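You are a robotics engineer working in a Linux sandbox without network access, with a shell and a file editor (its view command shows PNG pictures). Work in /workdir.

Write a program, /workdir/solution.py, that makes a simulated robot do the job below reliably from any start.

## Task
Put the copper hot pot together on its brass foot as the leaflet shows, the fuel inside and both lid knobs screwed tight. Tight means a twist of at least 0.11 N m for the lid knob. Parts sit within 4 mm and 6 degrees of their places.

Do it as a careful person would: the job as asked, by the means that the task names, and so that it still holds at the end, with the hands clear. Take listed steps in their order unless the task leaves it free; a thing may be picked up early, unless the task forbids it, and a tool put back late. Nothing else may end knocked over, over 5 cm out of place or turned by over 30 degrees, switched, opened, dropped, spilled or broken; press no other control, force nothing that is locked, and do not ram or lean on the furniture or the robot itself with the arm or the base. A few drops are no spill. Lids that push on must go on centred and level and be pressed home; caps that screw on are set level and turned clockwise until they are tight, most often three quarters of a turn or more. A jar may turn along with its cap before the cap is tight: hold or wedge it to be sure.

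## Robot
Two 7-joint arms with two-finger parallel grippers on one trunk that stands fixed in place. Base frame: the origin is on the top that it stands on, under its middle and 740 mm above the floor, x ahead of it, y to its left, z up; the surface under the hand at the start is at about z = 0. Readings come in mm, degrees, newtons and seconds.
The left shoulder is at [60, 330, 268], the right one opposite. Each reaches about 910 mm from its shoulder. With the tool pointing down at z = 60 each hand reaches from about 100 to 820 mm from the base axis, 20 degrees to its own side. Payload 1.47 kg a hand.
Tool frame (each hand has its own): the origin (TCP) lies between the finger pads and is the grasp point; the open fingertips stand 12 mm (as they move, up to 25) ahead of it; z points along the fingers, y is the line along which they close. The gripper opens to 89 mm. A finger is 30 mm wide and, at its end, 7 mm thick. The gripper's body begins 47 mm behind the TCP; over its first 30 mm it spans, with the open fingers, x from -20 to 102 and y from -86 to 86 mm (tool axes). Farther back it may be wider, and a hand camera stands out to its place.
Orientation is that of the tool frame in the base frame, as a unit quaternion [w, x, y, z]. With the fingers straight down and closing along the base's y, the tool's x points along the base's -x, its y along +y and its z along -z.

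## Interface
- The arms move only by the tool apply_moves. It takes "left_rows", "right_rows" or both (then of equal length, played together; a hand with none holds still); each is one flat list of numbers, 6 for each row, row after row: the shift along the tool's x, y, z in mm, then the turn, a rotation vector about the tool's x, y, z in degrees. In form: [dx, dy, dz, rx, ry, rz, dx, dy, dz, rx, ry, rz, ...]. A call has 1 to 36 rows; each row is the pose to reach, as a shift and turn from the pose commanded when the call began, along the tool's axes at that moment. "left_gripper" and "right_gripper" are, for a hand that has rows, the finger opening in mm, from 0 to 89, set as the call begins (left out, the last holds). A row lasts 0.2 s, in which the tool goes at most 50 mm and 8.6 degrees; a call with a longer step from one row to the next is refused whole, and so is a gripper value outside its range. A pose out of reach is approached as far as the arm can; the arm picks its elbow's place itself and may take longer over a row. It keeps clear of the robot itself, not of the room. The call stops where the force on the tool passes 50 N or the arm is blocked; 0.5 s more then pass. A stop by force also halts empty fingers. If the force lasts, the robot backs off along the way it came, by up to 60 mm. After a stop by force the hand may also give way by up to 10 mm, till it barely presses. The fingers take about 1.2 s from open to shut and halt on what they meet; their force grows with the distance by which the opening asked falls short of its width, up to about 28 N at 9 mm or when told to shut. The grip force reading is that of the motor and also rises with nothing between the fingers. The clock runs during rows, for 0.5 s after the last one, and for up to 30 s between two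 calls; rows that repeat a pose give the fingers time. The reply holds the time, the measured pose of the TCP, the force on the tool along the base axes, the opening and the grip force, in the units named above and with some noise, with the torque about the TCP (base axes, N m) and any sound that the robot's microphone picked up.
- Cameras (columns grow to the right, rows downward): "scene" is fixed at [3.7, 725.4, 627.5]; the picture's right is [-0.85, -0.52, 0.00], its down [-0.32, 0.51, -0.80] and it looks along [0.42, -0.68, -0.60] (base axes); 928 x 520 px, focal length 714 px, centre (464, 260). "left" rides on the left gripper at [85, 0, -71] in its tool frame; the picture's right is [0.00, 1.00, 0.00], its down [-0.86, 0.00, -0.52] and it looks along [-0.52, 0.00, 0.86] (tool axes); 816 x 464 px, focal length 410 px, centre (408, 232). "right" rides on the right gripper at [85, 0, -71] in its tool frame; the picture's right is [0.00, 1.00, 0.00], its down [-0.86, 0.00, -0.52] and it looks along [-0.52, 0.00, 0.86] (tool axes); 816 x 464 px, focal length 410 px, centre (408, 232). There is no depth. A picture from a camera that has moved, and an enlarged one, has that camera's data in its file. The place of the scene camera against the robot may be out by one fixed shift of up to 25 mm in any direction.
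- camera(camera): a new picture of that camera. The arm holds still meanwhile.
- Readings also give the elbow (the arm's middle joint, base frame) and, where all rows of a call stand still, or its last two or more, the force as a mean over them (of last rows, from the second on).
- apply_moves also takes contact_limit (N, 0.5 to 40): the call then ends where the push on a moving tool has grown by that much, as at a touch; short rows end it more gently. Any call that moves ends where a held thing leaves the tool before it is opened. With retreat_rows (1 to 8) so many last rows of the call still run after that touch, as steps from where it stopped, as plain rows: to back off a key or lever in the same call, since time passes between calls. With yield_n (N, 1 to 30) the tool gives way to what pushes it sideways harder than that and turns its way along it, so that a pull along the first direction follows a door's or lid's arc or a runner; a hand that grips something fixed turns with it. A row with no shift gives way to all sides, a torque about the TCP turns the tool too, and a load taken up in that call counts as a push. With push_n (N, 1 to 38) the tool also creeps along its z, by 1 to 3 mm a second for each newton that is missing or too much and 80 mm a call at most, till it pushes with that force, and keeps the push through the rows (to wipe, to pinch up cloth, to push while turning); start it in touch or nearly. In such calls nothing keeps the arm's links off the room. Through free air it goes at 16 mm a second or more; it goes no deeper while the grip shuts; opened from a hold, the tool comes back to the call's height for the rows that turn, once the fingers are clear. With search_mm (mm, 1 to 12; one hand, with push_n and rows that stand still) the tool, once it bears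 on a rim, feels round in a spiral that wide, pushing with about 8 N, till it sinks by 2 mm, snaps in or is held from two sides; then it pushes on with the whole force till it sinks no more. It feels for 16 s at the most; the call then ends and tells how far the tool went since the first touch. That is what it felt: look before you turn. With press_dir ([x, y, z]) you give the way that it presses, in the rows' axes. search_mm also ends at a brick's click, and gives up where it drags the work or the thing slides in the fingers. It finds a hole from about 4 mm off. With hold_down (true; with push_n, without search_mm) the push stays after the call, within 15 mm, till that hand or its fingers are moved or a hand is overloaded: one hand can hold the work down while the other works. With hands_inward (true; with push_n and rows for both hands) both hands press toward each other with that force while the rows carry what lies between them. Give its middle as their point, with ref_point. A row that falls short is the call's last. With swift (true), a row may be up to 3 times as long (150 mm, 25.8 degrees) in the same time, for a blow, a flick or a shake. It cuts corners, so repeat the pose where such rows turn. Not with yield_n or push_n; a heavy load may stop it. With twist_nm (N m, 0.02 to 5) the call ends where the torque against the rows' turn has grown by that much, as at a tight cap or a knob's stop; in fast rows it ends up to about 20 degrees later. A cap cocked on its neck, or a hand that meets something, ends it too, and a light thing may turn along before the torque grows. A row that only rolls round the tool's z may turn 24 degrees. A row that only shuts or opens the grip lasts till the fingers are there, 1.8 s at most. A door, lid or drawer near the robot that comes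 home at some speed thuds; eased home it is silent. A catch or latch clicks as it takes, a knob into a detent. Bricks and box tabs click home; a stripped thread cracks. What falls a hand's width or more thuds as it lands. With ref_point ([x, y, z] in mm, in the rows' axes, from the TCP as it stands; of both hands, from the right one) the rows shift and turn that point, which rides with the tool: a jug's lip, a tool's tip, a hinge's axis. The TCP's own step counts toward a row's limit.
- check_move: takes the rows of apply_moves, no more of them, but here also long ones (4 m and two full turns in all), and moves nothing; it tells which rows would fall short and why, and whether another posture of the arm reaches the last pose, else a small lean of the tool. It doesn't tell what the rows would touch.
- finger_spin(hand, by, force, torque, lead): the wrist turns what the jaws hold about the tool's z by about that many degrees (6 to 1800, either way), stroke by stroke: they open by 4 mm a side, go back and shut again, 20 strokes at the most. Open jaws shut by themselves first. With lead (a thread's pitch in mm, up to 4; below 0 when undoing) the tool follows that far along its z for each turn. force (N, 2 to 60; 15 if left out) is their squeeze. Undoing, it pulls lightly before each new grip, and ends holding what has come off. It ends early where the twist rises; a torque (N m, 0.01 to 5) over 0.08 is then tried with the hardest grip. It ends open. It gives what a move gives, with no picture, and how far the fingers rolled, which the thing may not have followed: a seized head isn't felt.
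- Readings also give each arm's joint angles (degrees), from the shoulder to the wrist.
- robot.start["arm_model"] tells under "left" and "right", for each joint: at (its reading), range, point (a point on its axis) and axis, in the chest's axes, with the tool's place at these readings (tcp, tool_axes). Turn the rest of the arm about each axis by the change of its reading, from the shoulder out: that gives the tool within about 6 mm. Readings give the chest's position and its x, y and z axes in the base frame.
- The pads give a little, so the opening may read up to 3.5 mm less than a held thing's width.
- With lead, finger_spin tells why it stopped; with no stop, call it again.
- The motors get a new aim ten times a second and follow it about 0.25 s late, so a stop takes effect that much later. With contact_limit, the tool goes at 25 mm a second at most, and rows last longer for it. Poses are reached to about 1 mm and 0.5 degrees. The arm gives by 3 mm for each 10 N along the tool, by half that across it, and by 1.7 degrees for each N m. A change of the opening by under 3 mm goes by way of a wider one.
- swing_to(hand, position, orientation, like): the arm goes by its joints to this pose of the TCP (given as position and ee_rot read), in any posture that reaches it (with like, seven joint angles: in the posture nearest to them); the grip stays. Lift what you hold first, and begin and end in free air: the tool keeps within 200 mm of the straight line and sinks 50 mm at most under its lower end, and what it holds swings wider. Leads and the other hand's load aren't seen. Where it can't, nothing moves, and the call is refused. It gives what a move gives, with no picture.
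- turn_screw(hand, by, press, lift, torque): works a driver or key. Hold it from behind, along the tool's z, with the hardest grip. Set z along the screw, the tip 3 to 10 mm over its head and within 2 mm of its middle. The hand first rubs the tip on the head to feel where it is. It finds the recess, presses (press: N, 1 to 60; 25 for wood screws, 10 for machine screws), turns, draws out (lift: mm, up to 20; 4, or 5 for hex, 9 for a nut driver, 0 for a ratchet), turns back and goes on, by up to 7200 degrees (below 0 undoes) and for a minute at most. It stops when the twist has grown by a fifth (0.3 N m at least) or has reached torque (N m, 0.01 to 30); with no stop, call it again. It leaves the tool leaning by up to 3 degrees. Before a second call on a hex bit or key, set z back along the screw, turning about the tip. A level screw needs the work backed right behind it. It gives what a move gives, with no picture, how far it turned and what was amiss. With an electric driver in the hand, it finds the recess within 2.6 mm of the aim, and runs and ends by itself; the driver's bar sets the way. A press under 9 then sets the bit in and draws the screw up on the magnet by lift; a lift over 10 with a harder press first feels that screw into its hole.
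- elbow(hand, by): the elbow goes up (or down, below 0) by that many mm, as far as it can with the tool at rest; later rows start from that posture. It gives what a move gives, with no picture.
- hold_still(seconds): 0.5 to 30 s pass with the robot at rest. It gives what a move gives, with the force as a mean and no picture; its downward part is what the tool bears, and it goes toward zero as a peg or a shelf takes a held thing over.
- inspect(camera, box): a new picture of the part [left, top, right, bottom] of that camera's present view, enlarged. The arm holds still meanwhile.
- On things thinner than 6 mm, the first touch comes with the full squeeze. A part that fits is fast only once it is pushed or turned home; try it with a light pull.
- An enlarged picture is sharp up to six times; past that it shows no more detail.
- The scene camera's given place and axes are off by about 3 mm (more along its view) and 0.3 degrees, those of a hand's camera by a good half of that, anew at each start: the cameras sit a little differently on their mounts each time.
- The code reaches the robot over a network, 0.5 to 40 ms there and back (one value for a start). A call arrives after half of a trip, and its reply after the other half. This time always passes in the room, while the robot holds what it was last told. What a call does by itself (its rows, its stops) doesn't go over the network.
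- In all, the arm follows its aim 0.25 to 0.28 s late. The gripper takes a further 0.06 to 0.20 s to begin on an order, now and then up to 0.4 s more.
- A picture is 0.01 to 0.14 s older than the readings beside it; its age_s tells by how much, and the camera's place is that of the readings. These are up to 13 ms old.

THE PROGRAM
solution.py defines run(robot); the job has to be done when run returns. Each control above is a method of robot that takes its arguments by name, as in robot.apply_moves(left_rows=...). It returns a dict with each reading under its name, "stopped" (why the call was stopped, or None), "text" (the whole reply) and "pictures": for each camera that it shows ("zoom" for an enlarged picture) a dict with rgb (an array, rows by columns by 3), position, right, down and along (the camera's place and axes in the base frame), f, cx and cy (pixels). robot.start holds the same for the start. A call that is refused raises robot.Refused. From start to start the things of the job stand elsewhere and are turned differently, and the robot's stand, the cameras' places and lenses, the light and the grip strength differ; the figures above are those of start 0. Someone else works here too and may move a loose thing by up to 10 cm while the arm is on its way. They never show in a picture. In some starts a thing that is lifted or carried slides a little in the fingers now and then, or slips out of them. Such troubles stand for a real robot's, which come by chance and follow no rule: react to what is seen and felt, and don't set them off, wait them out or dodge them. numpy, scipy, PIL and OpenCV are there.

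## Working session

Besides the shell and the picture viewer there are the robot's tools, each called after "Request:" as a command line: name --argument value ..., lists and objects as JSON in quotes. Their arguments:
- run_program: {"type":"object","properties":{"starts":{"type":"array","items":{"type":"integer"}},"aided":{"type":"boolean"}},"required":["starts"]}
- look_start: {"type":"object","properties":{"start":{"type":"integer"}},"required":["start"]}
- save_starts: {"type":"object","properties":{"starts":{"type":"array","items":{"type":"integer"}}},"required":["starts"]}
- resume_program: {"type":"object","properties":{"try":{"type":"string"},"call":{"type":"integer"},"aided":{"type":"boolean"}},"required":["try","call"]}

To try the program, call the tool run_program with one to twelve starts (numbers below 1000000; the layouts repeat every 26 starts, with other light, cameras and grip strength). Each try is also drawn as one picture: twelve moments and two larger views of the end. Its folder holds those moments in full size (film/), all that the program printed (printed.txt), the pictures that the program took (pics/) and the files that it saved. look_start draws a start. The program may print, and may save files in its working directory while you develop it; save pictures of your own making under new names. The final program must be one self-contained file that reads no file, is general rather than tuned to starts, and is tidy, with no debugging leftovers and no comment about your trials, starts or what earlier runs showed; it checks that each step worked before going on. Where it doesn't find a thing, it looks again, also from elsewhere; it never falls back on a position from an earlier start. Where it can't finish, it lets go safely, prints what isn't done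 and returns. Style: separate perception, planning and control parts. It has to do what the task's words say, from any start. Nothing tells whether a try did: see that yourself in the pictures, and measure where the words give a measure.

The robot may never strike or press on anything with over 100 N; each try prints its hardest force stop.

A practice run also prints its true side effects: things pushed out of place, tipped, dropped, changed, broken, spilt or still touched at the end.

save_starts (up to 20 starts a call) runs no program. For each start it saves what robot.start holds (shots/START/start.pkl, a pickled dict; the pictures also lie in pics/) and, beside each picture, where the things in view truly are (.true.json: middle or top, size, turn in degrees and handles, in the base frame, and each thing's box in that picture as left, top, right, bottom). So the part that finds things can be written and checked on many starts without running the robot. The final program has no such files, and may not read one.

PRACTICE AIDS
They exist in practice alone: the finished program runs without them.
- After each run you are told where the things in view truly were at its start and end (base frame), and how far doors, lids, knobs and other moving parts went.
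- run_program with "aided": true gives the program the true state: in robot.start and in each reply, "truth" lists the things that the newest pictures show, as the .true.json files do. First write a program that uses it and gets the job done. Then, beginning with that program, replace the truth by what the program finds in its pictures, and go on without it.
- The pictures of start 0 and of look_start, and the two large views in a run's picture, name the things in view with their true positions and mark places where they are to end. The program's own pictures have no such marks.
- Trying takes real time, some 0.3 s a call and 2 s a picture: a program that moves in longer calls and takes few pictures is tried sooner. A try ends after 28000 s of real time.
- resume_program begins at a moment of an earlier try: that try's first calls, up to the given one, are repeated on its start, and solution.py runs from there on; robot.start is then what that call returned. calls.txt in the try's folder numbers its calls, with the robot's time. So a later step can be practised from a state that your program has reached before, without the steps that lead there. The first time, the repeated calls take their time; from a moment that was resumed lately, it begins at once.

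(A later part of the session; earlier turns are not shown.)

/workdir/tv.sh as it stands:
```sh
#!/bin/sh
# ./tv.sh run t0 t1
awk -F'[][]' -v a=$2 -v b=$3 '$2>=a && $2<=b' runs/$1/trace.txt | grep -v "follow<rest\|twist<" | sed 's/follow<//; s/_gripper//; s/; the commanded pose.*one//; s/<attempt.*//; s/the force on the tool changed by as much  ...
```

```bash
cd /workdir && cat src/35_fallen.py; ./tv.sh 043_start4006 771 850 200 | grep -v check | cut -c1-200 | head -40
```

```text
# ======================================================================================
# Perception: parts that have fallen, in any pose
# ======================================================================================

def outline_points(shape, eye, spacing):
    """Points and tangents of the creases and contour lines that the shape turns to an eye in its own frame."""
    corners = np.array(shape.profile, float)
    sides = np.roll(corners, -1, 0) - corners
    points, tangents = [], []
    for (radius, height), before, side in zip(corners, np.roll(sides, 1, 0), sides):
        if radius > 0 and unit(before) @ unit(side) < 0.82:
            angles = np.linspace(0, 360, int(2 * np.pi * radius / spacing) + 1, endpoint=False)
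            points.append(radius * heading(angles) + height * UP)
            tangents.append(heading(angles + 90))
        cosine = (radius + side[0] / side[1] * (eye[2] - height)) / np.hypot(*eye[:2]) if side[1] > 0 else 1
        if abs(cosine) < 1:
            count = int(np.linalg.norm(side) / spacing) + 1
            for outward in heading(azimuth(eye) + np.degrees(np.arccos(cosine)) * np.array([1, -1])):
                along = side[0] * outward + side[1] * UP
                points.append(radius * outward + height * UP + (np.arange(count)[:, None] + 0.5) / count * along)
                tangents.append(np.tile(unit(along), (count, 1)))
    return np.concatenate(points), np.concatenate(tangents)


def visible_outline(view, body, spacing, others=None):
    """The part of the outline that the body itself does not hide, nor the others if they are given."""
    points, tangents = outline_points(body.shape, body.pose.inverse()(view.camera.p), spacing)
    points, tangents = body.pose(points), tangents @ body.pose.R.T
    seen = ~hidden_by_body(points, view.camera.p, body)
    points, tangents = points[seen], tangents[seen]
    seen = np.ones(len(points), bool) if others is None else view.sees(points, others)
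    return points[seen], tangents[seen], len(points)


def known_edges(view, bodies):
    """Which of the picture's edges the known bodies account for."""
    known = np.zeros_like(view.directions)
    for body in bodies:
        points, tangents, _ = visible_outline(view, body, 0.7, [other for other in bodies if other is not body])
        width = int(1.2 * view.scale(body.middle)) + 2
        for pixel, direction in zip(view.project(points).astype(int), doubled(view.normals(points, tangents))):
            cv2.circle(known, pixel.tolist(), width, direction.tolist(), -1)
    return (view.directions * known).sum(2) > 0.5 * np.linalg.norm(view.directions, axis=2)


class Evidence:
    """Several views of a place, and how well a part's outline lies on their edges."""

    def __init__(self, views, shape, others):
        self.views, self.shape, self.others = views, shape, others
        self.known = [known_edges(view, others)[..., None].astype(np.float32) for view in views]
        self.fields = []

    def blur(self, place, length):
        """Spread the edges over this length; in a coarse search those of other parts count less."""
        doubt = np.float32(np.interp(length / self.shape.size, (0.01, 0.025), (0, 0.6)))
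        edges = [view.directions * (1 - doubt * known) for view, known in zip(self.views, self.known)]
        self.fields = [cv2.GaussianBlur(field, (0, 0), max(length * view.scale(place), 0.5))
                       for view, field in zip(self.views, edges)]

    def scores(self, body, shifts, turns=None, others=None):
        """The score of the body after each of the shifts and turns about its middle."""
        total = np.zeros(len(shifts))
        for view, field in zip(self.views, self.fields):
            points, tangents, whole = visible_outline(view, body, self.shape.size / 5, others)
            wanted = doubled(view.normals(points, tangents))
            offsets = points - body.middle if turns is None else (points - body.middle) @ turns.transpose(0, 2, 1)
            pixels = view.project(offsets.astype(np.float32) + (body.middle + shifts[:, None]).astype(np.float32))
            total += np.einsum("spk,pk->s", sample(field, pixels), wanted) / ((len(points) + whole) / 2 + 15)
        return total / len(self.views)

    def support(self, body):
        """The share of the outline that lies on edges; less if the part's colour is not there."""
        hits, count, tints = 0, 0, []
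        faces = body.pose(self.shape.faces)
        for view in self.views:
            points, tangents, _ = visible_outline(view, body, self.shape.size / 15, self.others)
            if len(points):
                reach = max(0.7 * view.scale(body.middle), 1.0)
                hits += view.nearest_edges(view.project(points), view.normals(points, tangents), reach)[1].sum()
                count += len(points)
            tints += list(sample(view.tint, view.project(faces))[view.sees(faces, [body, *self.others])])
        off_colour = np.linalg.norm((np.median(tints, 0) - self.shape.tint)[:2]) if tints else 1
        return Fit(body.pose, hits / (count + 20) * np.interp(off_colour, (0.25, 0.45), (1, 0)), count)


def sphere(count):
    """Unit vectors spread evenly over all directions."""
    heights = np.linspace(1, -1, count)
    return np.sqrt(1 - heights ** 2)[:, None] * heading(137.508 * np.arange(count)) + heights[:, None] * UP


def lying_at(shape, middle, axis):
    axes = turn_between(UP, unit(axis + [1e-6, 0, 0]) * (-1 if shape.reversible and axis[2] < 0 else 1))
    return Body(shape, Pose(middle - shape.height / 2 * axes[:, 2], axes))


def rough_poses(evidence, place, reach):
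    """For each direction of the part's axis, its best places within reach: (score, body) pairs."""
    shape, others = evidence.shape, evidence.others
    step = shape.size / 6
    top = max([0] + [body.top for body in others]) + shape.size
    middles = [*place[:2], 0] + grid(span(reach, step), span(reach, step), np.arange(shape.height / 2, top, 1.5 * step))
    middles = middles[(level_distance(middles, place) < reach) & (clearance(middles, others) < shape.size)]
    bare, alike = 0, 0
    for view in evidence.views:
        window, pixels = (int(shape.size * view.scale(place)) + 1,) * 2, view.project(middles)
        colour = np.exp(-0.5 * (((view.tint - shape.tint) / (0.22, 0.15, 0.4)) ** 2).sum(2)).astype(np.float32)
        bare = np.maximum(bare, sample(cv2.blur(view.mat, window), pixels))
        alike += sample(cv2.blur(colour, window), pixels) / len(evidence.views)
    merits = alike * (bare < 0.9)
    middles = middles[np.argsort(-merits)[:min(np.count_nonzero(merits > 0.1), 6000)]]
    evidence.blur(place, 0.5 * step)
    found = []
    for axis in sphere(140) if len(middles) else ():
        body = lying_at(shape, middles.mean(0), axis)
        chosen = middles[middles[:, 2] + body.bottom - body.middle[2] > -step]
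        if len(chosen):
            scores = evidence.scores(body, chosen - body.middle)
            found += [(scores[index], lying_at(shape, chosen[index], axis)) for index in np.argsort(-scores)[:2]]
    return found


def improved(evidence, body, spread, random):
    """The best of many poses round the body's that do not sink into anything, and its score."""
    shape = body.shape
    for _ in range(2):
        changes = random.normal(0, spread, (300, 6)) * np.linspace(0, 1, 300)[:, None] ** 0.5
        shifts, turns = changes[:, :3], turn(np.degrees(1.5 * changes[:, 3:] / shape.size))
        skins = (body.pose(shape.skin[::3]) - body.middle) @ turns.transpose(0, 2, 1) + body.middle + shifts[:, None]
        sunk = np.maximum(-clearance(skins, evidence.others).min(1) - 1.5 - spread, 0)
        scores = evidence.scores(body, shifts, turns, evidence.others) - 0.03 * sunk
        best = scores.argmax()
        body = lying_at(shape, body.middle + shifts[best], turns[best] @ body.pose.axis)
    return scores[best], body


def fit_fallen(views, shape, place, reach, others):
    """Locate a part that rests in any pose within reach of the place, from several views."""
    evidence, random = Evidence(views, shape, others), np.random.default_rng(0)
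    found = rough_poses(evidence, place, reach) if len(views) > 1 else []
    for keep, spread in ((30, 0.1), (15, 0.065), (8, 0.04), (4, 0.025), (3, 0.013), (2, 0.007), (2, 0.004)):
        evidence.blur(place, 0.6 * spread * shape.size)
        bodies = [body for _, body in sorted(found, key=lambda entry: -entry[0])]
        alike = [body for body in bodies if body.pose.axis @ bodies[0].pose.axis > 0]
        flipped = [body for body in bodies if body not in alike]       # these share much of the outline
        found = [improved(evidence, body, spread * shape.size, random) for body in alike[:keep] + flipped[:keep]]
    fits = [evidence.support(body) for _, body in found]
    return max(fits, key=lambda fit: (fit.support - 0.42) * fit.points, default=Fit(upright(place), 0.0, 0))


[ 771.0] look 88 views_round<look_over<leads
[ 771.0] FALLEN 0 [85, 86, 87, 88] brass damper at [222.2 370. 94.1] reach 112 -> [221.3 370.4 196.6] tilt 1 sup 0.75
[ 803.2] mv l 8 {'left': 89.0} -> [245.7 326.1 350.9] yaw -60 J7 -41 w 88.4 F [-0.2, -0.5, -0.9] Tz 0.0 call2<move<travel J [ 27 -59 -12 138 -10 100 -40]
[ 804.0] look 89 views_round<look_closely<search
[ 807.5] mv l 12 {'left': 89.0} -> [273.2 384.2 352.2] yaw 15 J7 9 w 88.4 F [1.2, -0.2, -0.3] Tz 0.0 call2<move<travel J [ -1 -50 -7 135 -5 94 9]
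[ 808.3] look 90 views_round<look_closely<search
[ 812.1] mv l 13 {'left': 89.0} -> [222.3 422.5 351.1] yaw 90 J7 61 w 88.4 F [0.7, -0.6, 0.0] Tz 0.0 call2<move<travel J [-28 -57 0 138 0 98 60]
[ 812.8] look 91 views_round<look_closely<search
[ 812.8] FALLEN 1 [89, 90, 91] brass damper at [221.3 370.4 196.6] reach 30 -> [222.9 370.6 135.2] tilt 177 sup 0.54
[ 812.8] PRINT Moving the brass damper to a free place; it is tilted by 177 degrees.
[ 812.8] RESCUES 120 [('l', '4.0 w46 lean 27 rest 2.5'), ('l', '4.1 w46 lean 28 rest 2.5')]
[ 837.6] mv l 26 {'left': 89.0} -> [249.6 327.7 238.5] yaw -60 J7 -34 w 88.4 F [-0.8, -0.2, 1.1] Tz -0.04 call2<move<travel J [ 25 -40 -2 149 -17 94 -33]
[ 838.9] mv l 1 {'left': 58.0} -> [249.5 327.9 238.4] yaw -59 J7 -34 w 58.1 F [0.3, 0.0, -0.3] Tz 0.0 call2<set_fingers<rescue J [ 25 -40 -2 149 -17 94 -33]
[ 843.9] mv l 19 {'contact_limit': 5} -> [227.4 363.2 158. ] yaw -59 J7 -34 w 58.1 F [-0.5, 0.0, 0.6] Tz 0.0 stopped in row 19 (left hand): TOUCH; the commanded pose now lies on the row's line, as far
[ 845.6] mv l 1 {'left': 0.0} -> [230.1 361.2 164.2] yaw -59 J7 -34 w 46.6 F [-1.9, -5.3, 15.2] Tz 0.01 call2<set_fingers<rescue J [ 23 -44 -7 163 -22 83 -33]
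[ 847.7] mv l 8 {} -> [227.6 363.4 230.8] yaw -59 J7 -37 w 46.6 F [-0.2, -0.3, -1.0] Tz -0.02 call2<move<line J [ 23 -48 -5 155 -20 95 -37]
```

```bash
cd /workdir && ./tv.sh 043_start4006 939 1125 200 | grep -E "fit_|SITS|PRINT" | cut -c1-170 | head -70; cat dev/v.py; python3 dev/v.py 043_start4006 v/a.png 4 0.45 85 86 87 88 89 90 91 92 102 103 104 105
```

```text
[ 951.6] fit_standing 102 brass foot guess [222.2 370. 0. ] -> [225. 372.5 0. ] yaw 0.0 tilt 0.0 sup 0.43 n 122
[ 951.6] fit_standing 102 brass foot guess [222.2 370. 0. ] -> [225.2 372.2 0. ] yaw 0.0 tilt 0.0 sup 0.48 n 122
[ 951.6] fit_standing 102 brass foot guess [222.2 370. 0. ] -> [228.8 372.2 0. ] yaw 0.0 tilt 0.0 sup 0.36 n 153
[ 956.5] fit_standing 104 ring lid guess [222.4 370.1 106.6] -> [219.9 374.2 106.6] yaw -76.8 tilt 0.0 sup 0.95 n 223
[ 956.5] fit_standing 104 copper chimney guess [222.1 370. 118.2] -> [229.1 376. 118.2] yaw 30.0 tilt 0.0 sup 0.00 n 113
[ 956.5] fit_yaw 104 copper bowl guess [221. 372.1 55.9] -> [221. 372.1 55.9] yaw -76.5 tilt 0.0 sup 0.33 n 48
[ 956.5] fit_standing 103 lid knob guess [207.7 432.9 115. ] -> [205.1 437. 115.1] yaw 0.0 tilt 0.3 sup 0.91 n 118
[ 961.1] fit_standing 105 brass damper guess [266.2 546.9 0.9] -> [266.1 546.4 0.3] yaw -0.0 tilt 0.0 sup 0.81 n 218
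[ 963.8] fit_standing 106 brass damper guess [266.1 546.4 0.3] -> [266.1 546.5 0.4] yaw -0.0 tilt 0.0 sup 0.85 n 209
[ 965.1] PRINT Setback: the fingers met something on the way to the brass damper.
[ 971.2] fit_standing 107 ring lid guess [219.9 374.2 106.6] -> [220.1 373.9 106. ] yaw -76.7 tilt 0.0 sup 0.94 n 193
[ 981.6] fit_standing 109 ring lid guess [222.2 370. 106. ] -> [222.5 369.8 106. ] yaw -74.9 tilt 0.0 sup 0.88 n 221
[ 981.6] fit_standing 109 copper chimney guess [222.1 370. 118.2] -> [216.1 366.5 118.2] yaw 30.0 tilt 0.0 sup 0.00 n 113
[ 981.6] fit_yaw 109 copper bowl guess [222.3 369.9 55.9] -> [222.3 369.9 55.9] yaw -74.7 tilt 0.0 sup 0.31 n 48
[ 981.6] fit_standing 108 lid knob guess [205.2 432.6 115.1] -> [205.8 432.6 115. ] yaw 1.8 tilt 0.2 sup 0.94 n 118
[ 985.4] fit_standing 110 brass foot guess [222.2 370. 0. ] -> [225.6 372.1 0. ] yaw 0.0 tilt 0.0 sup 0.55 n 122
[ 985.4] fit_standing 110 brass foot guess [222.2 370. 0. ] -> [225.6 372.1 0. ] yaw 0.0 tilt 0.0 sup 0.53 n 122
[ 985.4] fit_standing 110 brass foot guess [222.2 370. 0. ] -> [225.6 372.1 0. ] yaw 0.0 tilt 0.0 sup 0.56 n 122
[ 989.0] fit_standing 112 ring lid guess [222.5 369.8 106. ] -> [222.6 369.8 106. ] yaw -75.1 tilt 0.0 sup 0.84 n 222
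[ 989.0] fit_standing 112 copper chimney guess [222.1 370. 118.2] -> [219.9 367.2 118.2] yaw 30.0 tilt 0.0 sup 0.10 n 114
[ 989.0] fit_yaw 112 copper bowl guess [222.4 369.9 55.9] -> [222.4 369.9 55.9] yaw -74.9 tilt 0.0 sup 0.31 n 48
[ 989.0] fit_standing 111 lid knob guess [205.8 432.6 115. ] -> [206. 432.7 115.2] yaw -0.0 tilt 0.3 sup 0.93 n 119
[ 993.8] fit_standing 113 brass damper guess [266.1 546.5 0.4] -> [265.9 546.3 0.2] yaw -0.0 tilt 0.0 sup 0.83 n 217
[ 996.4] fit_standing 114 brass damper guess [265.9 546.3 0.2] -> [266. 546.4 0.5] yaw -0.0 tilt 0.0 sup 0.85 n 209
[ 997.7] PRINT Setback: the fingers met something on the way to the brass damper.
[1005.2] fit_standing 115 brass foot guess [222.2 370. 0. ] -> [223.2 370.4 0. ] yaw 0.0 tilt 0.0 sup 0.86 n 119
[1011.7] fit_standing 117 ring lid guess [222.6 369.8 106. ] -> [222.4 370. 106. ] yaw -75.2 tilt 0.0 sup 0.87 n 222
[1011.7] fit_standing 117 copper chimney guess [222.1 370. 118.2] -> [216.6 365.5 118.2] yaw 30.0 tilt 0.0 sup 0.00 n 113
[1011.7] fit_yaw 117 copper bowl guess [222.3 370. 55.9] -> [222.3 370. 55.9] yaw -74.3 tilt 0.0 sup 0.35 n 48
[1011.7] fit_standing 116 lid knob guess [206. 432.7 115.2] -> [205.6 432.7 115. ] yaw -0.0 tilt 0.1 sup 0.92 n 119
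[1016.6] fit_standing 118 brass damper guess [266. 546.4 0.5] -> [265.8 546.5 0.3] yaw -0.0 tilt 0.0 sup 0.83 n 218
[1018.7] fit_standing 119 brass damper guess [265.8 546.5 0.3] -> [266.1 546.3 0.6] yaw -0.0 tilt 0.0 sup 0.86 n 208
[1020.0] PRINT Setback: the fingers met something on the way to the brass damper.
[1027.3] fit_standing 120 brass foot guess [222.2 370. 0. ] -> [226.5 368.8 0. ] yaw 0.0 tilt 0.0 sup 0.54 n 123
[1027.3] fit_standing 120 brass foot guess [222.2 370. 0. ] -> [226.5 368.7 0. ] yaw 0.0 tilt 0.0 sup 0.54 n 123
[1027.3] fit_standing 120 brass foot guess [222.2 370. 0. ] -> [226.6 368.8 0. ] yaw 0.0 tilt 0.0 sup 0.54 n 123
[1033.9] fit_standing 122 ring lid guess [222.4 370. 106. ] -> [222.1 370. 106. ] yaw -75.0 tilt 0.0 sup 0.86 n 222
[1033.9] fit_standing 122 copper chimney guess [222.1 370. 118.2] -> [216.6 367. 118.2] yaw 30.0 tilt 0.0 sup 0.00 n 113
[1033.9] fit_yaw 122 copper bowl guess [222.1 370. 55.9] -> [222.1 370. 55.9] yaw -74.6 tilt 0.0 sup 0.31 n 48
[1033.9] fit_standing 121 lid knob guess [205.6 432.7 115. ] -> [205.4 432.7 114.9] yaw -0.0 tilt 0.2 sup 0.93 n 119
[1040.2] fit_standing 123 brass damper guess [266.1 546.3 0.6] -> [265.6 546.5 0.1] yaw -0.0 tilt 0.0 sup 0.76 n 217
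[1042.3] fit_standing 124 brass damper guess [265.6 546.5 0.1] -> [265.6 546.3 0.2] yaw -0.0 tilt 0.0 sup 0.74 n 210
[1050.7] fit_held 125 brass damper guess [223. 370.8 205.1] -> [223.2 370.7 205.3] yaw -0.0 tilt 0.1 sup 0.89 n 159
[1050.7] fit_standing 125 copper chimney guess [222.1 370. 118.2] -> [218.1 372. 118.2] yaw 30.0 tilt 0.0 sup 0.00 n 54
[1052.5] PRINT The brass damper stopped 25.1 mm over its seat.
[1054.0] fit_held 126 brass damper guess [222.3 370.1 205.9] -> [222.4 370.1 205.9] yaw -0.0 tilt 0.2 sup 0.88 n 159
[1054.0] fit_standing 126 copper chimney guess [222.1 370. 118.2] -> [218.1 374. 118.2] yaw 30.0 tilt 0.0 sup 0.00 n 46
[1055.8] PRINT The brass damper stopped 24.8 mm over its seat.
[1057.3] fit_held 127 brass damper guess [222.2 369.7 205.8] -> [222.1 369.7 205.8] yaw -0.0 tilt 0.8 sup 0.87 n 159
[1057.3] fit_standing 127 copper chimney guess [222.1 370. 118.2] -> [218.1 373.5 118.2] yaw 30.0 tilt 0.0 sup 0.00 n 48
[1059.1] PRINT The brass damper stopped 25.4 mm over its seat.
[1059.8] PRINT Setback: the brass damper does not go home.
[1075.0] fit_standing 128 brass foot guess [222.2 370. 0. ] -> [222.3 366.5 0. ] yaw 0.0 tilt 0.0 sup 0.46 n 123
[1075.0] fit_standing 128 brass foot guess [222.2 370. 0. ] -> [222.3 366.5 0. ] yaw 0.0 tilt 0.0 sup 0.44 n 123
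[1075.0] fit_standing 128 brass foot guess [222.2 370. 0. ] -> [223.1 363.4 0. ] yaw 0.0 tilt 0.0 sup 0.39 n 126
[1082.9] fit_standing 130 ring lid guess [222.1 370. 106. ] -> [222.5 370. 106. ] yaw -75.1 tilt 0.0 sup 0.88 n 221
[1082.9] fit_standing 130 copper chimney guess [222.1 370. 118.2] -> [215.6 366.5 118.2] yaw 30.0 tilt 0.0 sup 0.00 n 113
[1082.9] fit_yaw 130 copper bowl guess [222.3 370. 55.9] -> [222.3 370. 55.9] yaw -74.6 tilt 0.0 sup 0.35 n 48
[1082.9] fit_standing 129 lid knob guess [205.4 432.7 114.9] -> [205.8 432.7 115.1] yaw 0.0 tilt 0.2 sup 0.87 n 119
[1087.7] fit_standing 131 brass damper guess [318.8 532.2 0. ] -> [318.8 531.2 0.2] yaw 0.5 tilt 0.0 sup 0.90 n 218
[1090.3] fit_standing 132 brass damper guess [318.8 531.2 0.2] -> [318.8 531. 0.4] yaw 0.5 tilt 0.0 sup 0.95 n 207
[1099.7] fit_held 133 brass damper guess [221.2 370.6 206.4] -> [221.5 370.4 206.2] yaw -29.6 tilt 0.3 sup 0.88 n 165
[1099.7] fit_standing 133 copper chimney guess [222.1 370. 118.2] -> [221.1 368.3 118.2] yaw 30.0 tilt 0.0 sup 0.18 n 67
[1103.5] PRINT The brass damper stopped -3.6 mm over its seat.
[1105.4] fit_held 134 brass damper guess [221. 369.7 204.9] -> [220.9 369.7 205. ] yaw -29.4 tilt 0.2 sup 0.87 n 165
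[1105.4] fit_standing 134 copper chimney guess [222.1 370. 118.2] -> [223.5 368.5 118.2] yaw 30.0 tilt 0.0 sup 0.20 n 64
[1109.2] PRINT The brass damper stopped -3.1 mm over its seat.
[1111.1] fit_held 135 brass damper guess [223.2 370.8 207. ] -> [223.2 370.8 207. ] yaw -29.4 tilt 0.3 sup 0.89 n 165
[1111.1] fit_standing 135 copper chimney guess [222.1 370. 118.2] -> [221.2 365.8 118.2] yaw 30.0 tilt 0.0 sup 0.20 n 51
[1114.9] PRINT The brass damper stopped -3.1 mm over its seat.
# python3 dev/v.py run out cols scale ids... : logged views with the fits drawn in
import sys; exec(open('/workdir/dev/env.py').read())
run,out,cols,scale=sys.argv[1],sys.argv[2],int(sys.argv[3]),float(sys.argv[4])
LOG,FITS=load(run); ims=[];tags=[]
for a in sys.argv[5:]:
    raw=a.endswith('r'); i=int(a.rstrip('r')); v=toview(LOG[i]); im=gam(v.rgb); t=LOG[i][0][:40]
    for f,col in zip([f for f in FITS if f[1]==i and not raw],[(0,255,255),(255,255,0),(255,0,255),(0,255,0),(255,255,255)]*3):
        sh=SH[f[2]]; pose=Pose(f[5],f[6]); t+=f' {f[7]:.2f}'
        if f[0]=='fit_yaw':
            rod=STUD if sh is LID else HANDLE
            pts=np.concatenate([(pose@upright([0,0,0],y))(rod.points) for y in (0,180)])
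        else: pts=pose(visible_rims(v,sh,pose,[])[0][::2])
        overlay(v,pts,1,col,im,r=18)
    ims.append(im); tags.append(t)
mont(ims,out,cols,scale,tags)
```

View /workdir/v/a.png

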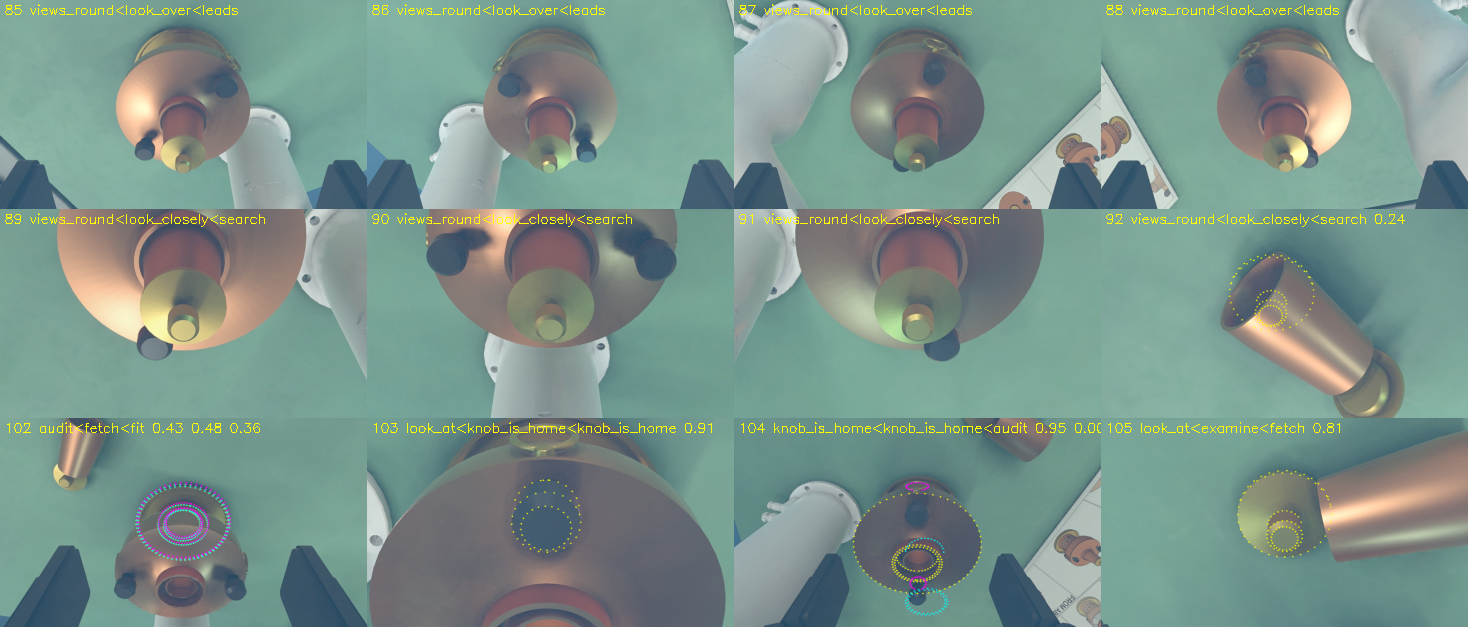

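```bash
cd /workdir && wc -l src/*.py && cat src/35_fallen.py
```

```text
   120 src/00_geometry.py
   191 src/10_parts.py
   324 src/20_fit.py
    48 src/30_find.py
   151 src/35_fallen.py
   342 src/40_plan.py
   209 src/45_choose.py
   215 src/50_arm.py
   378 src/60_task.py
   409 src/70_job.py
  2387 total
# ======================================================================================
# Perception: parts that have fallen, in any pose
# ======================================================================================

def outline_points(shape, eye, spacing):
    """Points and tangents of the creases and contour lines that the shape turns to an eye in its own frame."""
    corners = np.array(shape.profile, float)
    sides = np.roll(corners, -1, 0) - corners
    points, tangents = [], []
    for (radius, height), before, side in zip(corners, np.roll(sides, 1, 0), sides):
        if radius > 0 and unit(before) @ unit(side) < 0.82:
            angles = np.linspace(0, 360, int(2 * np.pi * radius / spacing) + 1, endpoint=False)
            points.append(radius * heading(angles) + height * UP)
            tangents.append(heading(angles + 90))
        cosine = (radius + side[0] / side[1] * (eye[2] - height)) / np.hypot(*eye[:2]) if side[1] > 0 else 1
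        if abs(cosine) < 1:
            count = int(np.linalg.norm(side) / spacing) + 1
            for outward in heading(azimuth(eye) + np.degrees(np.arccos(cosine)) * np.array([1, -1])):
                along = side[0] * outward + side[1] * UP
                points.append(radius * outward + height * UP + (np.arange(count)[:, None] + 0.5) / count * along)
                tangents.append(np.tile(unit(along), (count, 1)))
    return np.concatenate(points), np.concatenate(tangents)


def visible_outline(view, body, spacing, others=None):
    """The part of the outline that the body itself does not hide, nor the others if they are given."""
    points, tangents = outline_points(body.shape, body.pose.inverse()(view.camera.p), spacing)
    points, tangents = body.pose(points), tangents @ body.pose.R.T
    seen = ~hidden_by_body(points, view.camera.p, body)
    points, tangents = points[seen], tangents[seen]
    seen = np.ones(len(points), bool) if others is None else view.sees(points, others)
    return points[seen], tangents[seen], len(points)


def known_edges(view, bodies):
    """Which of the picture's edges the known bodies account for."""
    known = np.zeros_like(view.directions)
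    for body in bodies:
        points, tangents, _ = visible_outline(view, body, 0.7, [other for other in bodies if other is not body])
        width = int(1.2 * view.scale(body.middle)) + 2
        for pixel, direction in zip(view.project(points).astype(int), doubled(view.normals(points, tangents))):
            cv2.circle(known, pixel.tolist(), width, direction.tolist(), -1)
    return (view.directions * known).sum(2) > 0.5 * np.linalg.norm(view.directions, axis=2)


class Evidence:
    """Several views of a place, and how well a part's outline lies on their edges."""

    def __init__(self, views, shape, others):
        self.views, self.shape, self.others = views, shape, others
        self.known = [known_edges(view, others)[..., None].astype(np.float32) for view in views]
        self.fields = []

    def blur(self, place, length):
        """Spread the edges over this length; in a coarse search those of other parts count less."""
        doubt = np.float32(np.interp(length / self.shape.size, (0.01, 0.025), (0, 0.6)))
        edges = [view.directions * (1 - doubt * known) for view, known in zip(self.views, self.known)]
        self.fields = [cv2.GaussianBlur(field, (0, 0), max(length * view.scale(place), 0.5))
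                       for view, field in zip(self.views, edges)]

    def scores(self, body, shifts, turns=None, others=None):
        """The score of the body after each of the shifts and turns about its middle."""
        total = np.zeros(len(shifts))
        for view, field in zip(self.views, self.fields):
            points, tangents, whole = visible_outline(view, body, self.shape.size / 5, others)
            wanted = doubled(view.normals(points, tangents))
            offsets = points - body.middle if turns is None else (points - body.middle) @ turns.transpose(0, 2, 1)
            pixels = view.project(offsets.astype(np.float32) + (body.middle + shifts[:, None]).astype(np.float32))
            total += np.einsum("spk,pk->s", sample(field, pixels), wanted) / ((len(points) + whole) / 2 + 15)
        return total / len(self.views)

    def support(self, body):
        """The share of the outline that lies on edges; less if the part's colour is not there."""
        hits, count, tints = 0, 0, []
        faces = body.pose(self.shape.faces)
        for view in self.views:
            points, tangents, _ = visible_outline(view, body, self.shape.size / 15, self.others)
            if len(points):
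                reach = max(0.7 * view.scale(body.middle), 1.0)
                hits += view.nearest_edges(view.project(points), view.normals(points, tangents), reach)[1].sum()
                count += len(points)
            tints += list(sample(view.tint, view.project(faces))[view.sees(faces, [body, *self.others])])
        off_colour = np.linalg.norm((np.median(tints, 0) - self.shape.tint)[:2]) if tints else 1
        return Fit(body.pose, hits / (count + 20) * np.interp(off_colour, (0.25, 0.45), (1, 0)), count)


def sphere(count):
    """Unit vectors spread evenly over all directions."""
    heights = np.linspace(1, -1, count)
    return np.sqrt(1 - heights ** 2)[:, None] * heading(137.508 * np.arange(count)) + heights[:, None] * UP


def lying_at(shape, middle, axis):
    axes = turn_between(UP, unit(axis + [1e-6, 0, 0]) * (-1 if shape.reversible and axis[2] < 0 else 1))
    return Body(shape, Pose(middle - shape.height / 2 * axes[:, 2], axes))


def rough_poses(evidence, place, reach):
    """For each direction of the part's axis, its best places within reach: (score, body) pairs."""
    shape, others = evidence.shape, evidence.others
    step = shape.size / 6
    top = max([0] + [body.top for body in others]) + shape.size
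    middles = [*place[:2], 0] + grid(span(reach, step), span(reach, step), np.arange(shape.height / 2, top, 1.5 * step))
    middles = middles[(level_distance(middles, place) < reach) & (clearance(middles, others) < shape.size)]
    bare, alike = 0, 0
    for view in evidence.views:
        window, pixels = (int(shape.size * view.scale(place)) + 1,) * 2, view.project(middles)
        colour = np.exp(-0.5 * (((view.tint - shape.tint) / (0.22, 0.15, 0.4)) ** 2).sum(2)).astype(np.float32)
        bare = np.maximum(bare, sample(cv2.blur(view.mat, window), pixels))
        alike += sample(cv2.blur(colour, window), pixels) / len(evidence.views)
    merits = alike * (bare < 0.9)
    middles = middles[np.argsort(-merits)[:min(np.count_nonzero(merits > 0.1), 6000)]]
    evidence.blur(place, 0.5 * step)
    found = []
    for axis in sphere(140) if len(middles) else ():
        body = lying_at(shape, middles.mean(0), axis)
        chosen = middles[middles[:, 2] + body.bottom - body.middle[2] > -step]
        if len(chosen):
            scores = evidence.scores(body, chosen - body.middle)
            found += [(scores[index], lying_at(shape, chosen[index], axis)) for index in np.argsort(-scores)[:2]]
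    return found


def improved(evidence, body, spread, random):
    """The best of many poses round the body's that do not sink into anything, and its score."""
    shape = body.shape
    for _ in range(2):
        changes = random.normal(0, spread, (300, 6)) * np.linspace(0, 1, 300)[:, None] ** 0.5
        shifts, turns = changes[:, :3], turn(np.degrees(1.5 * changes[:, 3:] / shape.size))
        skins = (body.pose(shape.skin[::3]) - body.middle) @ turns.transpose(0, 2, 1) + body.middle + shifts[:, None]
        sunk = np.maximum(-clearance(skins, evidence.others).min(1) - 1.5 - spread, 0)
        scores = evidence.scores(body, shifts, turns, evidence.others) - 0.03 * sunk
        best = scores.argmax()
        body = lying_at(shape, body.middle + shifts[best], turns[best] @ body.pose.axis)
    return scores[best], body


def fit_fallen(views, shape, place, reach, others):
    """Locate a part that rests in any pose within reach of the place, from several views."""
    evidence, random = Evidence(views, shape, others), np.random.default_rng(0)
    found = rough_poses(evidence, place, reach) if len(views) > 1 else []
    for keep, spread in ((30, 0.1), (15, 0.065), (8, 0.04), (4, 0.025), (3, 0.013), (2, 0.007), (2, 0.004)):
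        evidence.blur(place, 0.6 * spread * shape.size)
        bodies = [body for _, body in sorted(found, key=lambda entry: -entry[0])]
        alike = [body for body in bodies if body.pose.axis @ bodies[0].pose.axis > 0]
        flipped = [body for body in bodies if body not in alike]       # these share much of the outline
        found = [improved(evidence, body, spread * shape.size, random) for body in alike[:keep] + flipped[:keep]]
    fits = [evidence.support(body) for _, body in found]
    return max(fits, key=lambda fit: (fit.support - 0.42) * fit.points, default=Fit(upright(place), 0.0, 0))
```

```bash
cd /workdir && cat src/60_task.py
```

```text
# ======================================================================================
# Control: getting about, looking and handling
# ======================================================================================

SEEN = 0.6                  # least support of a fit that is believed
FOUND = 0.48                # the same for a part in any pose, whose outline has fainter edges
SURE = 0.75                 # least support that rules out a part lying askew
ALOFT = 280.0               # a hand that is higher than this is clear of the work


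class Worker:
    """Both arms, of which one works while the other is parked."""

    def __init__(self, robot):
        readings = dict(robot.start)
        self.arms = [Arm(robot, name, readings) for name in ("right", "left")]
        self.scene = Scene()
        self.planner = Planner(self.scene, self.arms)
        self.load = None
        self.lost = None        # where the part that is wanted was last seen, if it is missing
        self.tried = []         # where it has been looked for in vain

    # ---- getting about ---------------------------------------------------------------

    def use(self, arm):
        for other in self.arms:
            if other is not arm and not other.parked:
                self.park(other)

    def park(self, arm):
        bearing = 60 * arm.side
        place = arm.shoulder + 330 * heading(bearing)
        goal = Pose([*place[:2], 330], tool_down(bearing + np.clip(arm.wrist, -100, 100)))
        with suppress(OutOfReach):
            self.travel(arm, goal)
        if arm.is_contorted or np.linalg.norm(arm.tool.p - goal.p) > 10:
            self.lift_clear(arm)
            arm.unwind(goal)
        arm.parked = True

    def lift_clear(self, arm):
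        """Work the hand upward where the robot's own body or the arm's limits bar the straight way."""
        def first_way():
            points, bodies = hand_points(round(arm.opening), True), self.scene.around(arm.aim.p)
            return next(filter(arm.can_follow, ways_up(arm.aim, self.scene.room, points, bodies)), None)

        while arm.aim.p[2] < ALOFT:
            way = first_way()
            if not way:
                arm.raise_elbow()
                way = first_way()
            if not way:
                raise GraveSetback("the hand cannot be lifted clear")
            arm.move(way)

    def is_loaded(self, arm):
        return self.load is not None and self.load.arm is arm

    def way(self, arm, goal):
        """A path to the goal that keeps clear of everything; a low one for a load, if the arm can follow it."""
        points = self.load.points if self.is_loaded(arm) else hand_points(MAX_OPENING)
        trip = (arm.shoulder, arm.aim, goal, arm.wrist, self.scene.room, points, self.scene.others())
        low = low_routes(*trip) if self.is_loaded(arm) else ()
        return next(filter(arm.can_follow, low), None) or route(*trip)

    def travel(self, arm, goal):
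        arm.move(self.way(arm, goal), None if self.is_loaded(arm) else MAX_OPENING)

    def go_to_view(self, arm, poses, points=None, wish=lambda yaw: 0.0):
        """Get the points in sight from about one of the poses; wish is a cost of their yaws. Returns the arm used."""
        checks = Counter()
        for each, pose in self.planner.views(arm, poses, points, wish):
            checks[each] += 1
            if checks[each] <= 16:
                self.use(each)
                if each.can_follow(self.way(each, pose)):
                    self.travel(each, pose)
                    return each
        raise OutOfReach("no place to look from is in reach")

    def go_near(self, arm, body, side=None, period=360):
        """Go to a close view of the body, from that side if it can be done. Returns the arm that went."""
        crown = body.crown if body.on_its_feet else None
        if side is None:
            return self.go_to_view(arm, [close_view(body, yaw) for yaw in YAWS], crown)
        poses = [close_view(body, side + by) for by in YAWS]
        return self.go_to_view(arm, poses, crown, lambda yaw: 0.02 * abs(wrap(yaw - side, period)))

    def views_round(self, point, distance, radius, apart):
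        """Views of a place, each from a new side, for as long as an arm gets to one."""
        def crowding(side):
            return sum(ramp(abs(wrap(side - earlier)), apart, 0.5 * apart) for earlier in sides)

        arm, sides, failures = self.planner.best_arm(point), [], 0
        while failures < 2:
            try:
                arm = self.go_to_view(arm, [viewpoint(point, distance, yaw) for yaw in YAWS], point[None], crowding)
            except OutOfReach:
                failures += 1
                self.use(None)
            else:
                view = arm.look(point, radius)
                sides.append(view.side(point))
                yield view

    # ---- finding things --------------------------------------------------------------

    def survey(self, radius=350.0, shift=0.0):
        """Wide pictures of the whole table, taken by each arm as it swings outward."""
        views = []
        for arm in self.arms:
            self.use(arm)
            for bearing in (np.arange(-30, 100, 40) + shift) * arm.side:
                place = arm.shoulder + radius * heading(bearing)
                self.travel(arm, Pose([*place[:2], 400], tool_down(bearing + 90 * arm.side)))
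                views.append(arm.look())
        return views

    def map_room(self, views):
        bases = [Body(ARM_BASE, upright([*arm.shoulder[:2], 0])) for arm in self.arms]
        for view in views:
            self.scene.room.carve(view, self.scene.others() + bases)

    def take_stock(self):
        """Find all the parts, the surest first so that no place is given to two of them."""
        views, loose = self.survey(), self.scene.loose
        wanted = [FOOT] + [step.shape for step in STEPS]
        found = [(merit, Body(shape, pose))
                 for shape in dict.fromkeys(wanted) for merit, pose in find_candidates(views, shape)]
        for merit, body in sorted(found, key=lambda entry: -entry[0]):
            if merit > 0.2 and body.shape in wanted and not any(body.overlaps(other) for other in loose):
                wanted.remove(body.shape)
                loose.append(body)
        self.map_room(views)

    def calibrate(self, arm):
        """Find the camera's true pose on the hand from three views of a wide part, if one is in reach."""
        self.use(arm)
        for body, poses in [] if arm.calibrated else self.planner.calibrations(arm)[:6]:
            if arm.can_visit(poses):
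                break
        else:
            return
        views, fits, near = [], [], self.scene.near(body)
        for pose in poses:
            self.travel(arm, pose)
            views.append(arm.look_at(body, 20))
            fits.append(fit_standing(views[-1], body.shape, body.pose, near, search=20))
            if fits[-1].support < SEEN:
                self.forget(body)
                raise Setback(f"the {body.shape.name} is not where it was")
        mount, place, spread = fit_mount(views, body, [fit.pose for fit in fits], near, arm.mount)
        if spread > 0.3:
            raise Setback("the views for the camera's place do not agree")
        arm.mount, arm.calibrated = mount, True
        body.pose = Pose(place, body.pose.R)

    def forget(self, body):
        if body in self.scene.loose:
            self.scene.loose.remove(body)

    def lose(self, body):
        self.forget(body)
        self.lost = body.middle * (1, 1, not body.on_its_feet)

    def examine(self, arm, body, side=None):
        """Look closely at a part that should stand on the table; True if it does."""
        arm = self.go_near(arm, body, side)
        guess = upright(body.pose.p, body.pose.yaw)
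        fit = fit_standing(arm.look_at(body, 25), body.shape, guess, self.scene.near(body), search=20)
        if fit.support < SURE:
            return False
        body.pose = fit.pose
        if body.shape in RODS:
            self.measure_yaw(arm, body, arm.look_at(body, 25))
        return True

    def look_closely(self, shape, place, reach):
        """The part, if it stands or lies within reach of the place."""
        standing, others = Body(shape, upright([*place[:2], 0])), self.scene.around(place)
        round_it = self.views_round(place, 240 + shape.size, reach + shape.size, 70)
        views = list(islice(round_it, 1))
        if views and not any(standing.overlaps(other) for other in others):
            fit = fit_standing(views[0], shape, standing.pose, others, search=reach)
            if fit.support >= SURE:
                return Body(shape, fit.pose)
        views += islice(round_it, 2)
        fit = fit_fallen(views, shape, place, reach, others)
        return Body(shape, fit.pose) if fit.support >= FOUND else None

    def look_over(self, shape, body):
        """Where the part may have landed on or against the body."""
        others = self.scene.around(body.middle)
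        top = max(other.top for other in others if level_distance(other.middle, body.middle) < 30)
        point, reach = np.array([*body.middle[:2], top / 2]), body.shape.radius + shape.size + 15
        views = list(islice(self.views_round(point, 330 + top / 2, reach + 20, 90), 4))
        fit = fit_fallen(views, shape, point, reach, others)
        return Body(shape, fit.pose).middle if fit.support >= 0.7 * FOUND else None

    def leads(self, shape, place):
        """Ever more places where a lost part may be: round where it was, on the pot, on the whole table."""
        def on_the_mat(views, count):
            for merit, pose in find_candidates(views, shape, self.scene.others(), self.tried)[:count]:
                if merit > 0.08:
                    self.tried.append(Body(shape, pose))
                    yield self.tried[-1].middle, views

        if place is not None:
            if place[2] > 0:
                yield place, []
            views = []
            for view in islice(self.views_round(place * (1, 1, 0), 420, 400, 90), 2):
                views.append(view)
                yield from on_the_mat(views, 2)
            wide = [body for body in self.scene.around(place) if body in self.scene.loose and body.shape.radius > 40]
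            for body in self.scene.built[:1] + wide:
                lead = self.look_over(shape, body)
                if lead is not None:
                    yield lead, []
        for radius, shift in ((350, 0), (430, 15), (280, -10)):
            yield from on_the_mat(self.survey(radius, shift), 3)

    def search(self, shape):
        for lead, views in self.leads(shape, self.lost):
            body = self.look_closely(shape, lead, 15 + 0.6 * shape.size)
            if body and not any(body.overlaps(other) for other in self.scene.others() if other.shape is shape):
                self.scene.loose.append(body)
                self.lost, self.tried = None, []
                self.map_room(views)
                return body
        self.tried = []
        raise GraveSetback(f"the {shape.name} is not to be found")

    def measure_yaw(self, arm, body, view):
        """Find the lid's studs or the bowl's handles: plainly in one view, or alike from two sides."""
        near, earlier = self.scene.near(body), []
        for _ in range(4):
            placed = fit_standing(view, body.shape, body.pose, near, search=3)
            fit = fit_yaw(view, Body(body.shape, placed.pose), RODS[body.shape], near)
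            side, yaw = view.side(body.pose.p), fit.pose.yaw
            askew, likely = wrap(side - yaw, 180), fit.support >= 0.4 and fit.points >= 20
            plain = fit.support >= 0.5 and (body.shape is LID or abs(askew) < 35)   # a handle must face the camera
            if likely and (plain or any(abs(wrap(yaw - y, 180)) < 2 and abs(wrap(side - s)) > 10 for s, y in earlier)):
                body.pose = fit.pose
                return
            if likely:
                earlier.append((side, yaw))
            arm = self.go_near(arm, body, yaw - np.copysign(15, askew) if likely else side + 65, 180)
            view = arm.look_at(body, 25)
        raise Setback(f"the fittings of the {body.shape.name} cannot be made out")

    # ---- taking and putting ----------------------------------------------------------

    def first_in_reach(self, body, options):
        """The first of the transfers that the arm can truly do, or None."""
        @lru_cache(None)
        def can_pick(arm, yaw, lean):
            grasp = grasp_pose(body.shape, body.pose, yaw, lean)
            return arm.can_reach([grasp.shifted(100 * UP), grasp.shifted(-2 * UP)])

        @lru_cache(None)
        def can_place(arm, target, yaw, lean, stroke):
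            ends = [grasp_pose(body.shape, upright(np.subtract(target, 3 * UP)), yaw - by, lean) for by in (0, stroke)]
            return arm.can_reach([ends[0].shifted(100 * UP), *ends])

        for option in options:
            if option.cost > options[0].cost + 4 or can_pick.cache_info().misses + can_place.cache_info().misses > 30:
                break
            self.use(option.arm)
            if can_pick(option.arm, option.yaw, option.lean) and can_place(
                    option.arm, tuple(option.target), option.final_yaw, option.lean, option.stroke):
                return option
        return None

    def grip(self, body, transfer):
        """Close the fingers on an upright part, after a last look from just above it."""
        arm, shape, grip = transfer.arm, body.shape, GRIPS[body.shape]
        above = (shape.height - grip.tips + 12) * UP
        hover = grasp_pose(shape, body.pose, transfer.yaw, transfer.lean).shifted(above)
        turned = np.linalg.norm(rotation_vector(arm.aim.R.T @ hover.R))
        if turned > 3 or level_distance(arm.aim.p, hover.p) > 90 or not body.on_its_feet:
            self.travel(arm, hover.shifted(50 * UP))
        arm.line(hover, opening=grip.open)
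        fit = fit_standing(arm.look_at(body), shape, body.pose, self.scene.near(body), search=5)
        if fit.support < SEEN:
            raise Setback(f"the {shape.name} is no longer under the hand")
        body.pose = fit.pose
        grasp = grasp_pose(shape, body.pose, transfer.yaw, transfer.lean)
        if level_distance(grasp.p, hover.p) > 2:
            arm.line(grasp.shifted(above))
        if arm.lower(grasp, gentle=0):
            raise Setback(f"the fingers met something on the way to the {shape.name}")
        arm.set_fingers(0)
        if abs(arm.opening - grip.width) > 3.5:
            raise Setback(f"the fingers closed to {arm.opening:.0f} mm on the {shape.name}")
        held = arm.tool.inverse() @ body.pose
        held.p[1] = -grip.offset        # the fingers have centred it
        return Load(arm, shape, held, arm.opening)

    def pick(self, body, transfer):
        self.load = self.grip(body, transfer)
        self.forget(body)
        transfer.arm.rise(CLEARANCE, step=8)

    def measure_load(self, load, view):
        """Find where the part now sits in the fingers."""
        load.check()
        fit = fit_held(view, load.shape, load.body.pose, swing=3)
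        if fit.support < 0.8:
            wide = fit_held(view, load.shape, load.body.pose, search=9, swing=18)
            fit = wide if wide.support > fit.support + 0.05 else fit
        if fit.support < SEEN:
            raise Setback(f"the {load.shape.name} does not sit right in the fingers")
        if load.shape is LID:
            studs = fit_yaw(view, Body(LID, fit.pose), STUD, search=15)
            fit = studs if studs.support >= 0.5 and studs.points >= 20 else fit
        load.held = view.tool.inverse() @ fit.pose

    def let_go(self, load):
        """Open the fingers and lift them clear."""
        arm, body = load.arm, load.body
        arm.set_fingers(arm.opening + 14)
        arm.rise(body.top - arm.tool(hand_points(round(load.width)))[:, 2].min() + 10, step=12)

    def release(self):
        load, self.load = self.load, None
        body = load.body
        self.scene.loose.append(body)
        self.let_go(load)
        return body

    def put_down(self):
        """Stand the part in the hand on a free place of the mat."""
        arm, goals = self.load.arm, self.planner.put_downs(self.load)
        goal = next((goal for goal in goals[:20] if arm.can_reach([goal.shifted(60 * UP), goal])), goals[0])
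        self.travel(arm, goal.shifted(CLEARANCE * UP))
        arm.lower(goal.shifted(-12 * UP), gentle=28)
        body = self.release()
        if body.pose.tilt < 25:
            body.pose = upright([*body.middle[:2], 0], body.pose.yaw)

    def rescue(self, body):
        """Take a part as it lies and put it down on a better place, more upright."""
        print(f"Moving the {body.shape.name} to a free place; it is tilted by {body.pose.tilt:.0f} degrees.")
        for option in self.planner.rescues(body):
            self.use(option.arm)
            if option.arm.can_reach([option.hover, option.grasp]):
                break
        else:
            raise GraveSetback(f"there is no way to take the {body.shape.name}")
        arm = option.arm
        self.travel(arm, option.hover)
        arm.set_fingers(option.width + 12)
        arm.follow(line_path(arm.aim, option.grasp, 5.0), contact_limit=5)
        if np.linalg.norm(arm.tool.p - option.grasp.p) < 5:
            arm.set_fingers(0)
        if abs(arm.opening - option.width) > 6 or arm.opening < 1.5:
            arm.set_fingers(option.width + 12)
            arm.line(option.hover, step=15)
            raise Setback(f"the fingers did not get round the {body.shape.name}")
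        self.load = Load(arm, body.shape, arm.tool.inverse() @ body.pose, arm.opening)
        self.forget(body)
        arm.line(arm.aim.shifted(self.planner.way_out(self.load)), step=10)
        self.put_down()

    def free_hands(self):
        """After a setback: put down what is held, note where a lost part may be, and lift the hands."""
        if self.load and self.load.is_held:
            self.put_down()
        elif self.load:
            self.lost, self.load = self.load.arm.passed * (1, 1, 0), None
        for arm in self.arms:
            if not arm.parked and arm.aim.p[2] < ALOFT:
                if arm.opening < 75 and arm.reading("finger_force") > 5:
                    arm.set_fingers(arm.opening + 14)
                arm.follow(line_path(arm.aim, arm.aim.shifted(60 * UP), 15))
```

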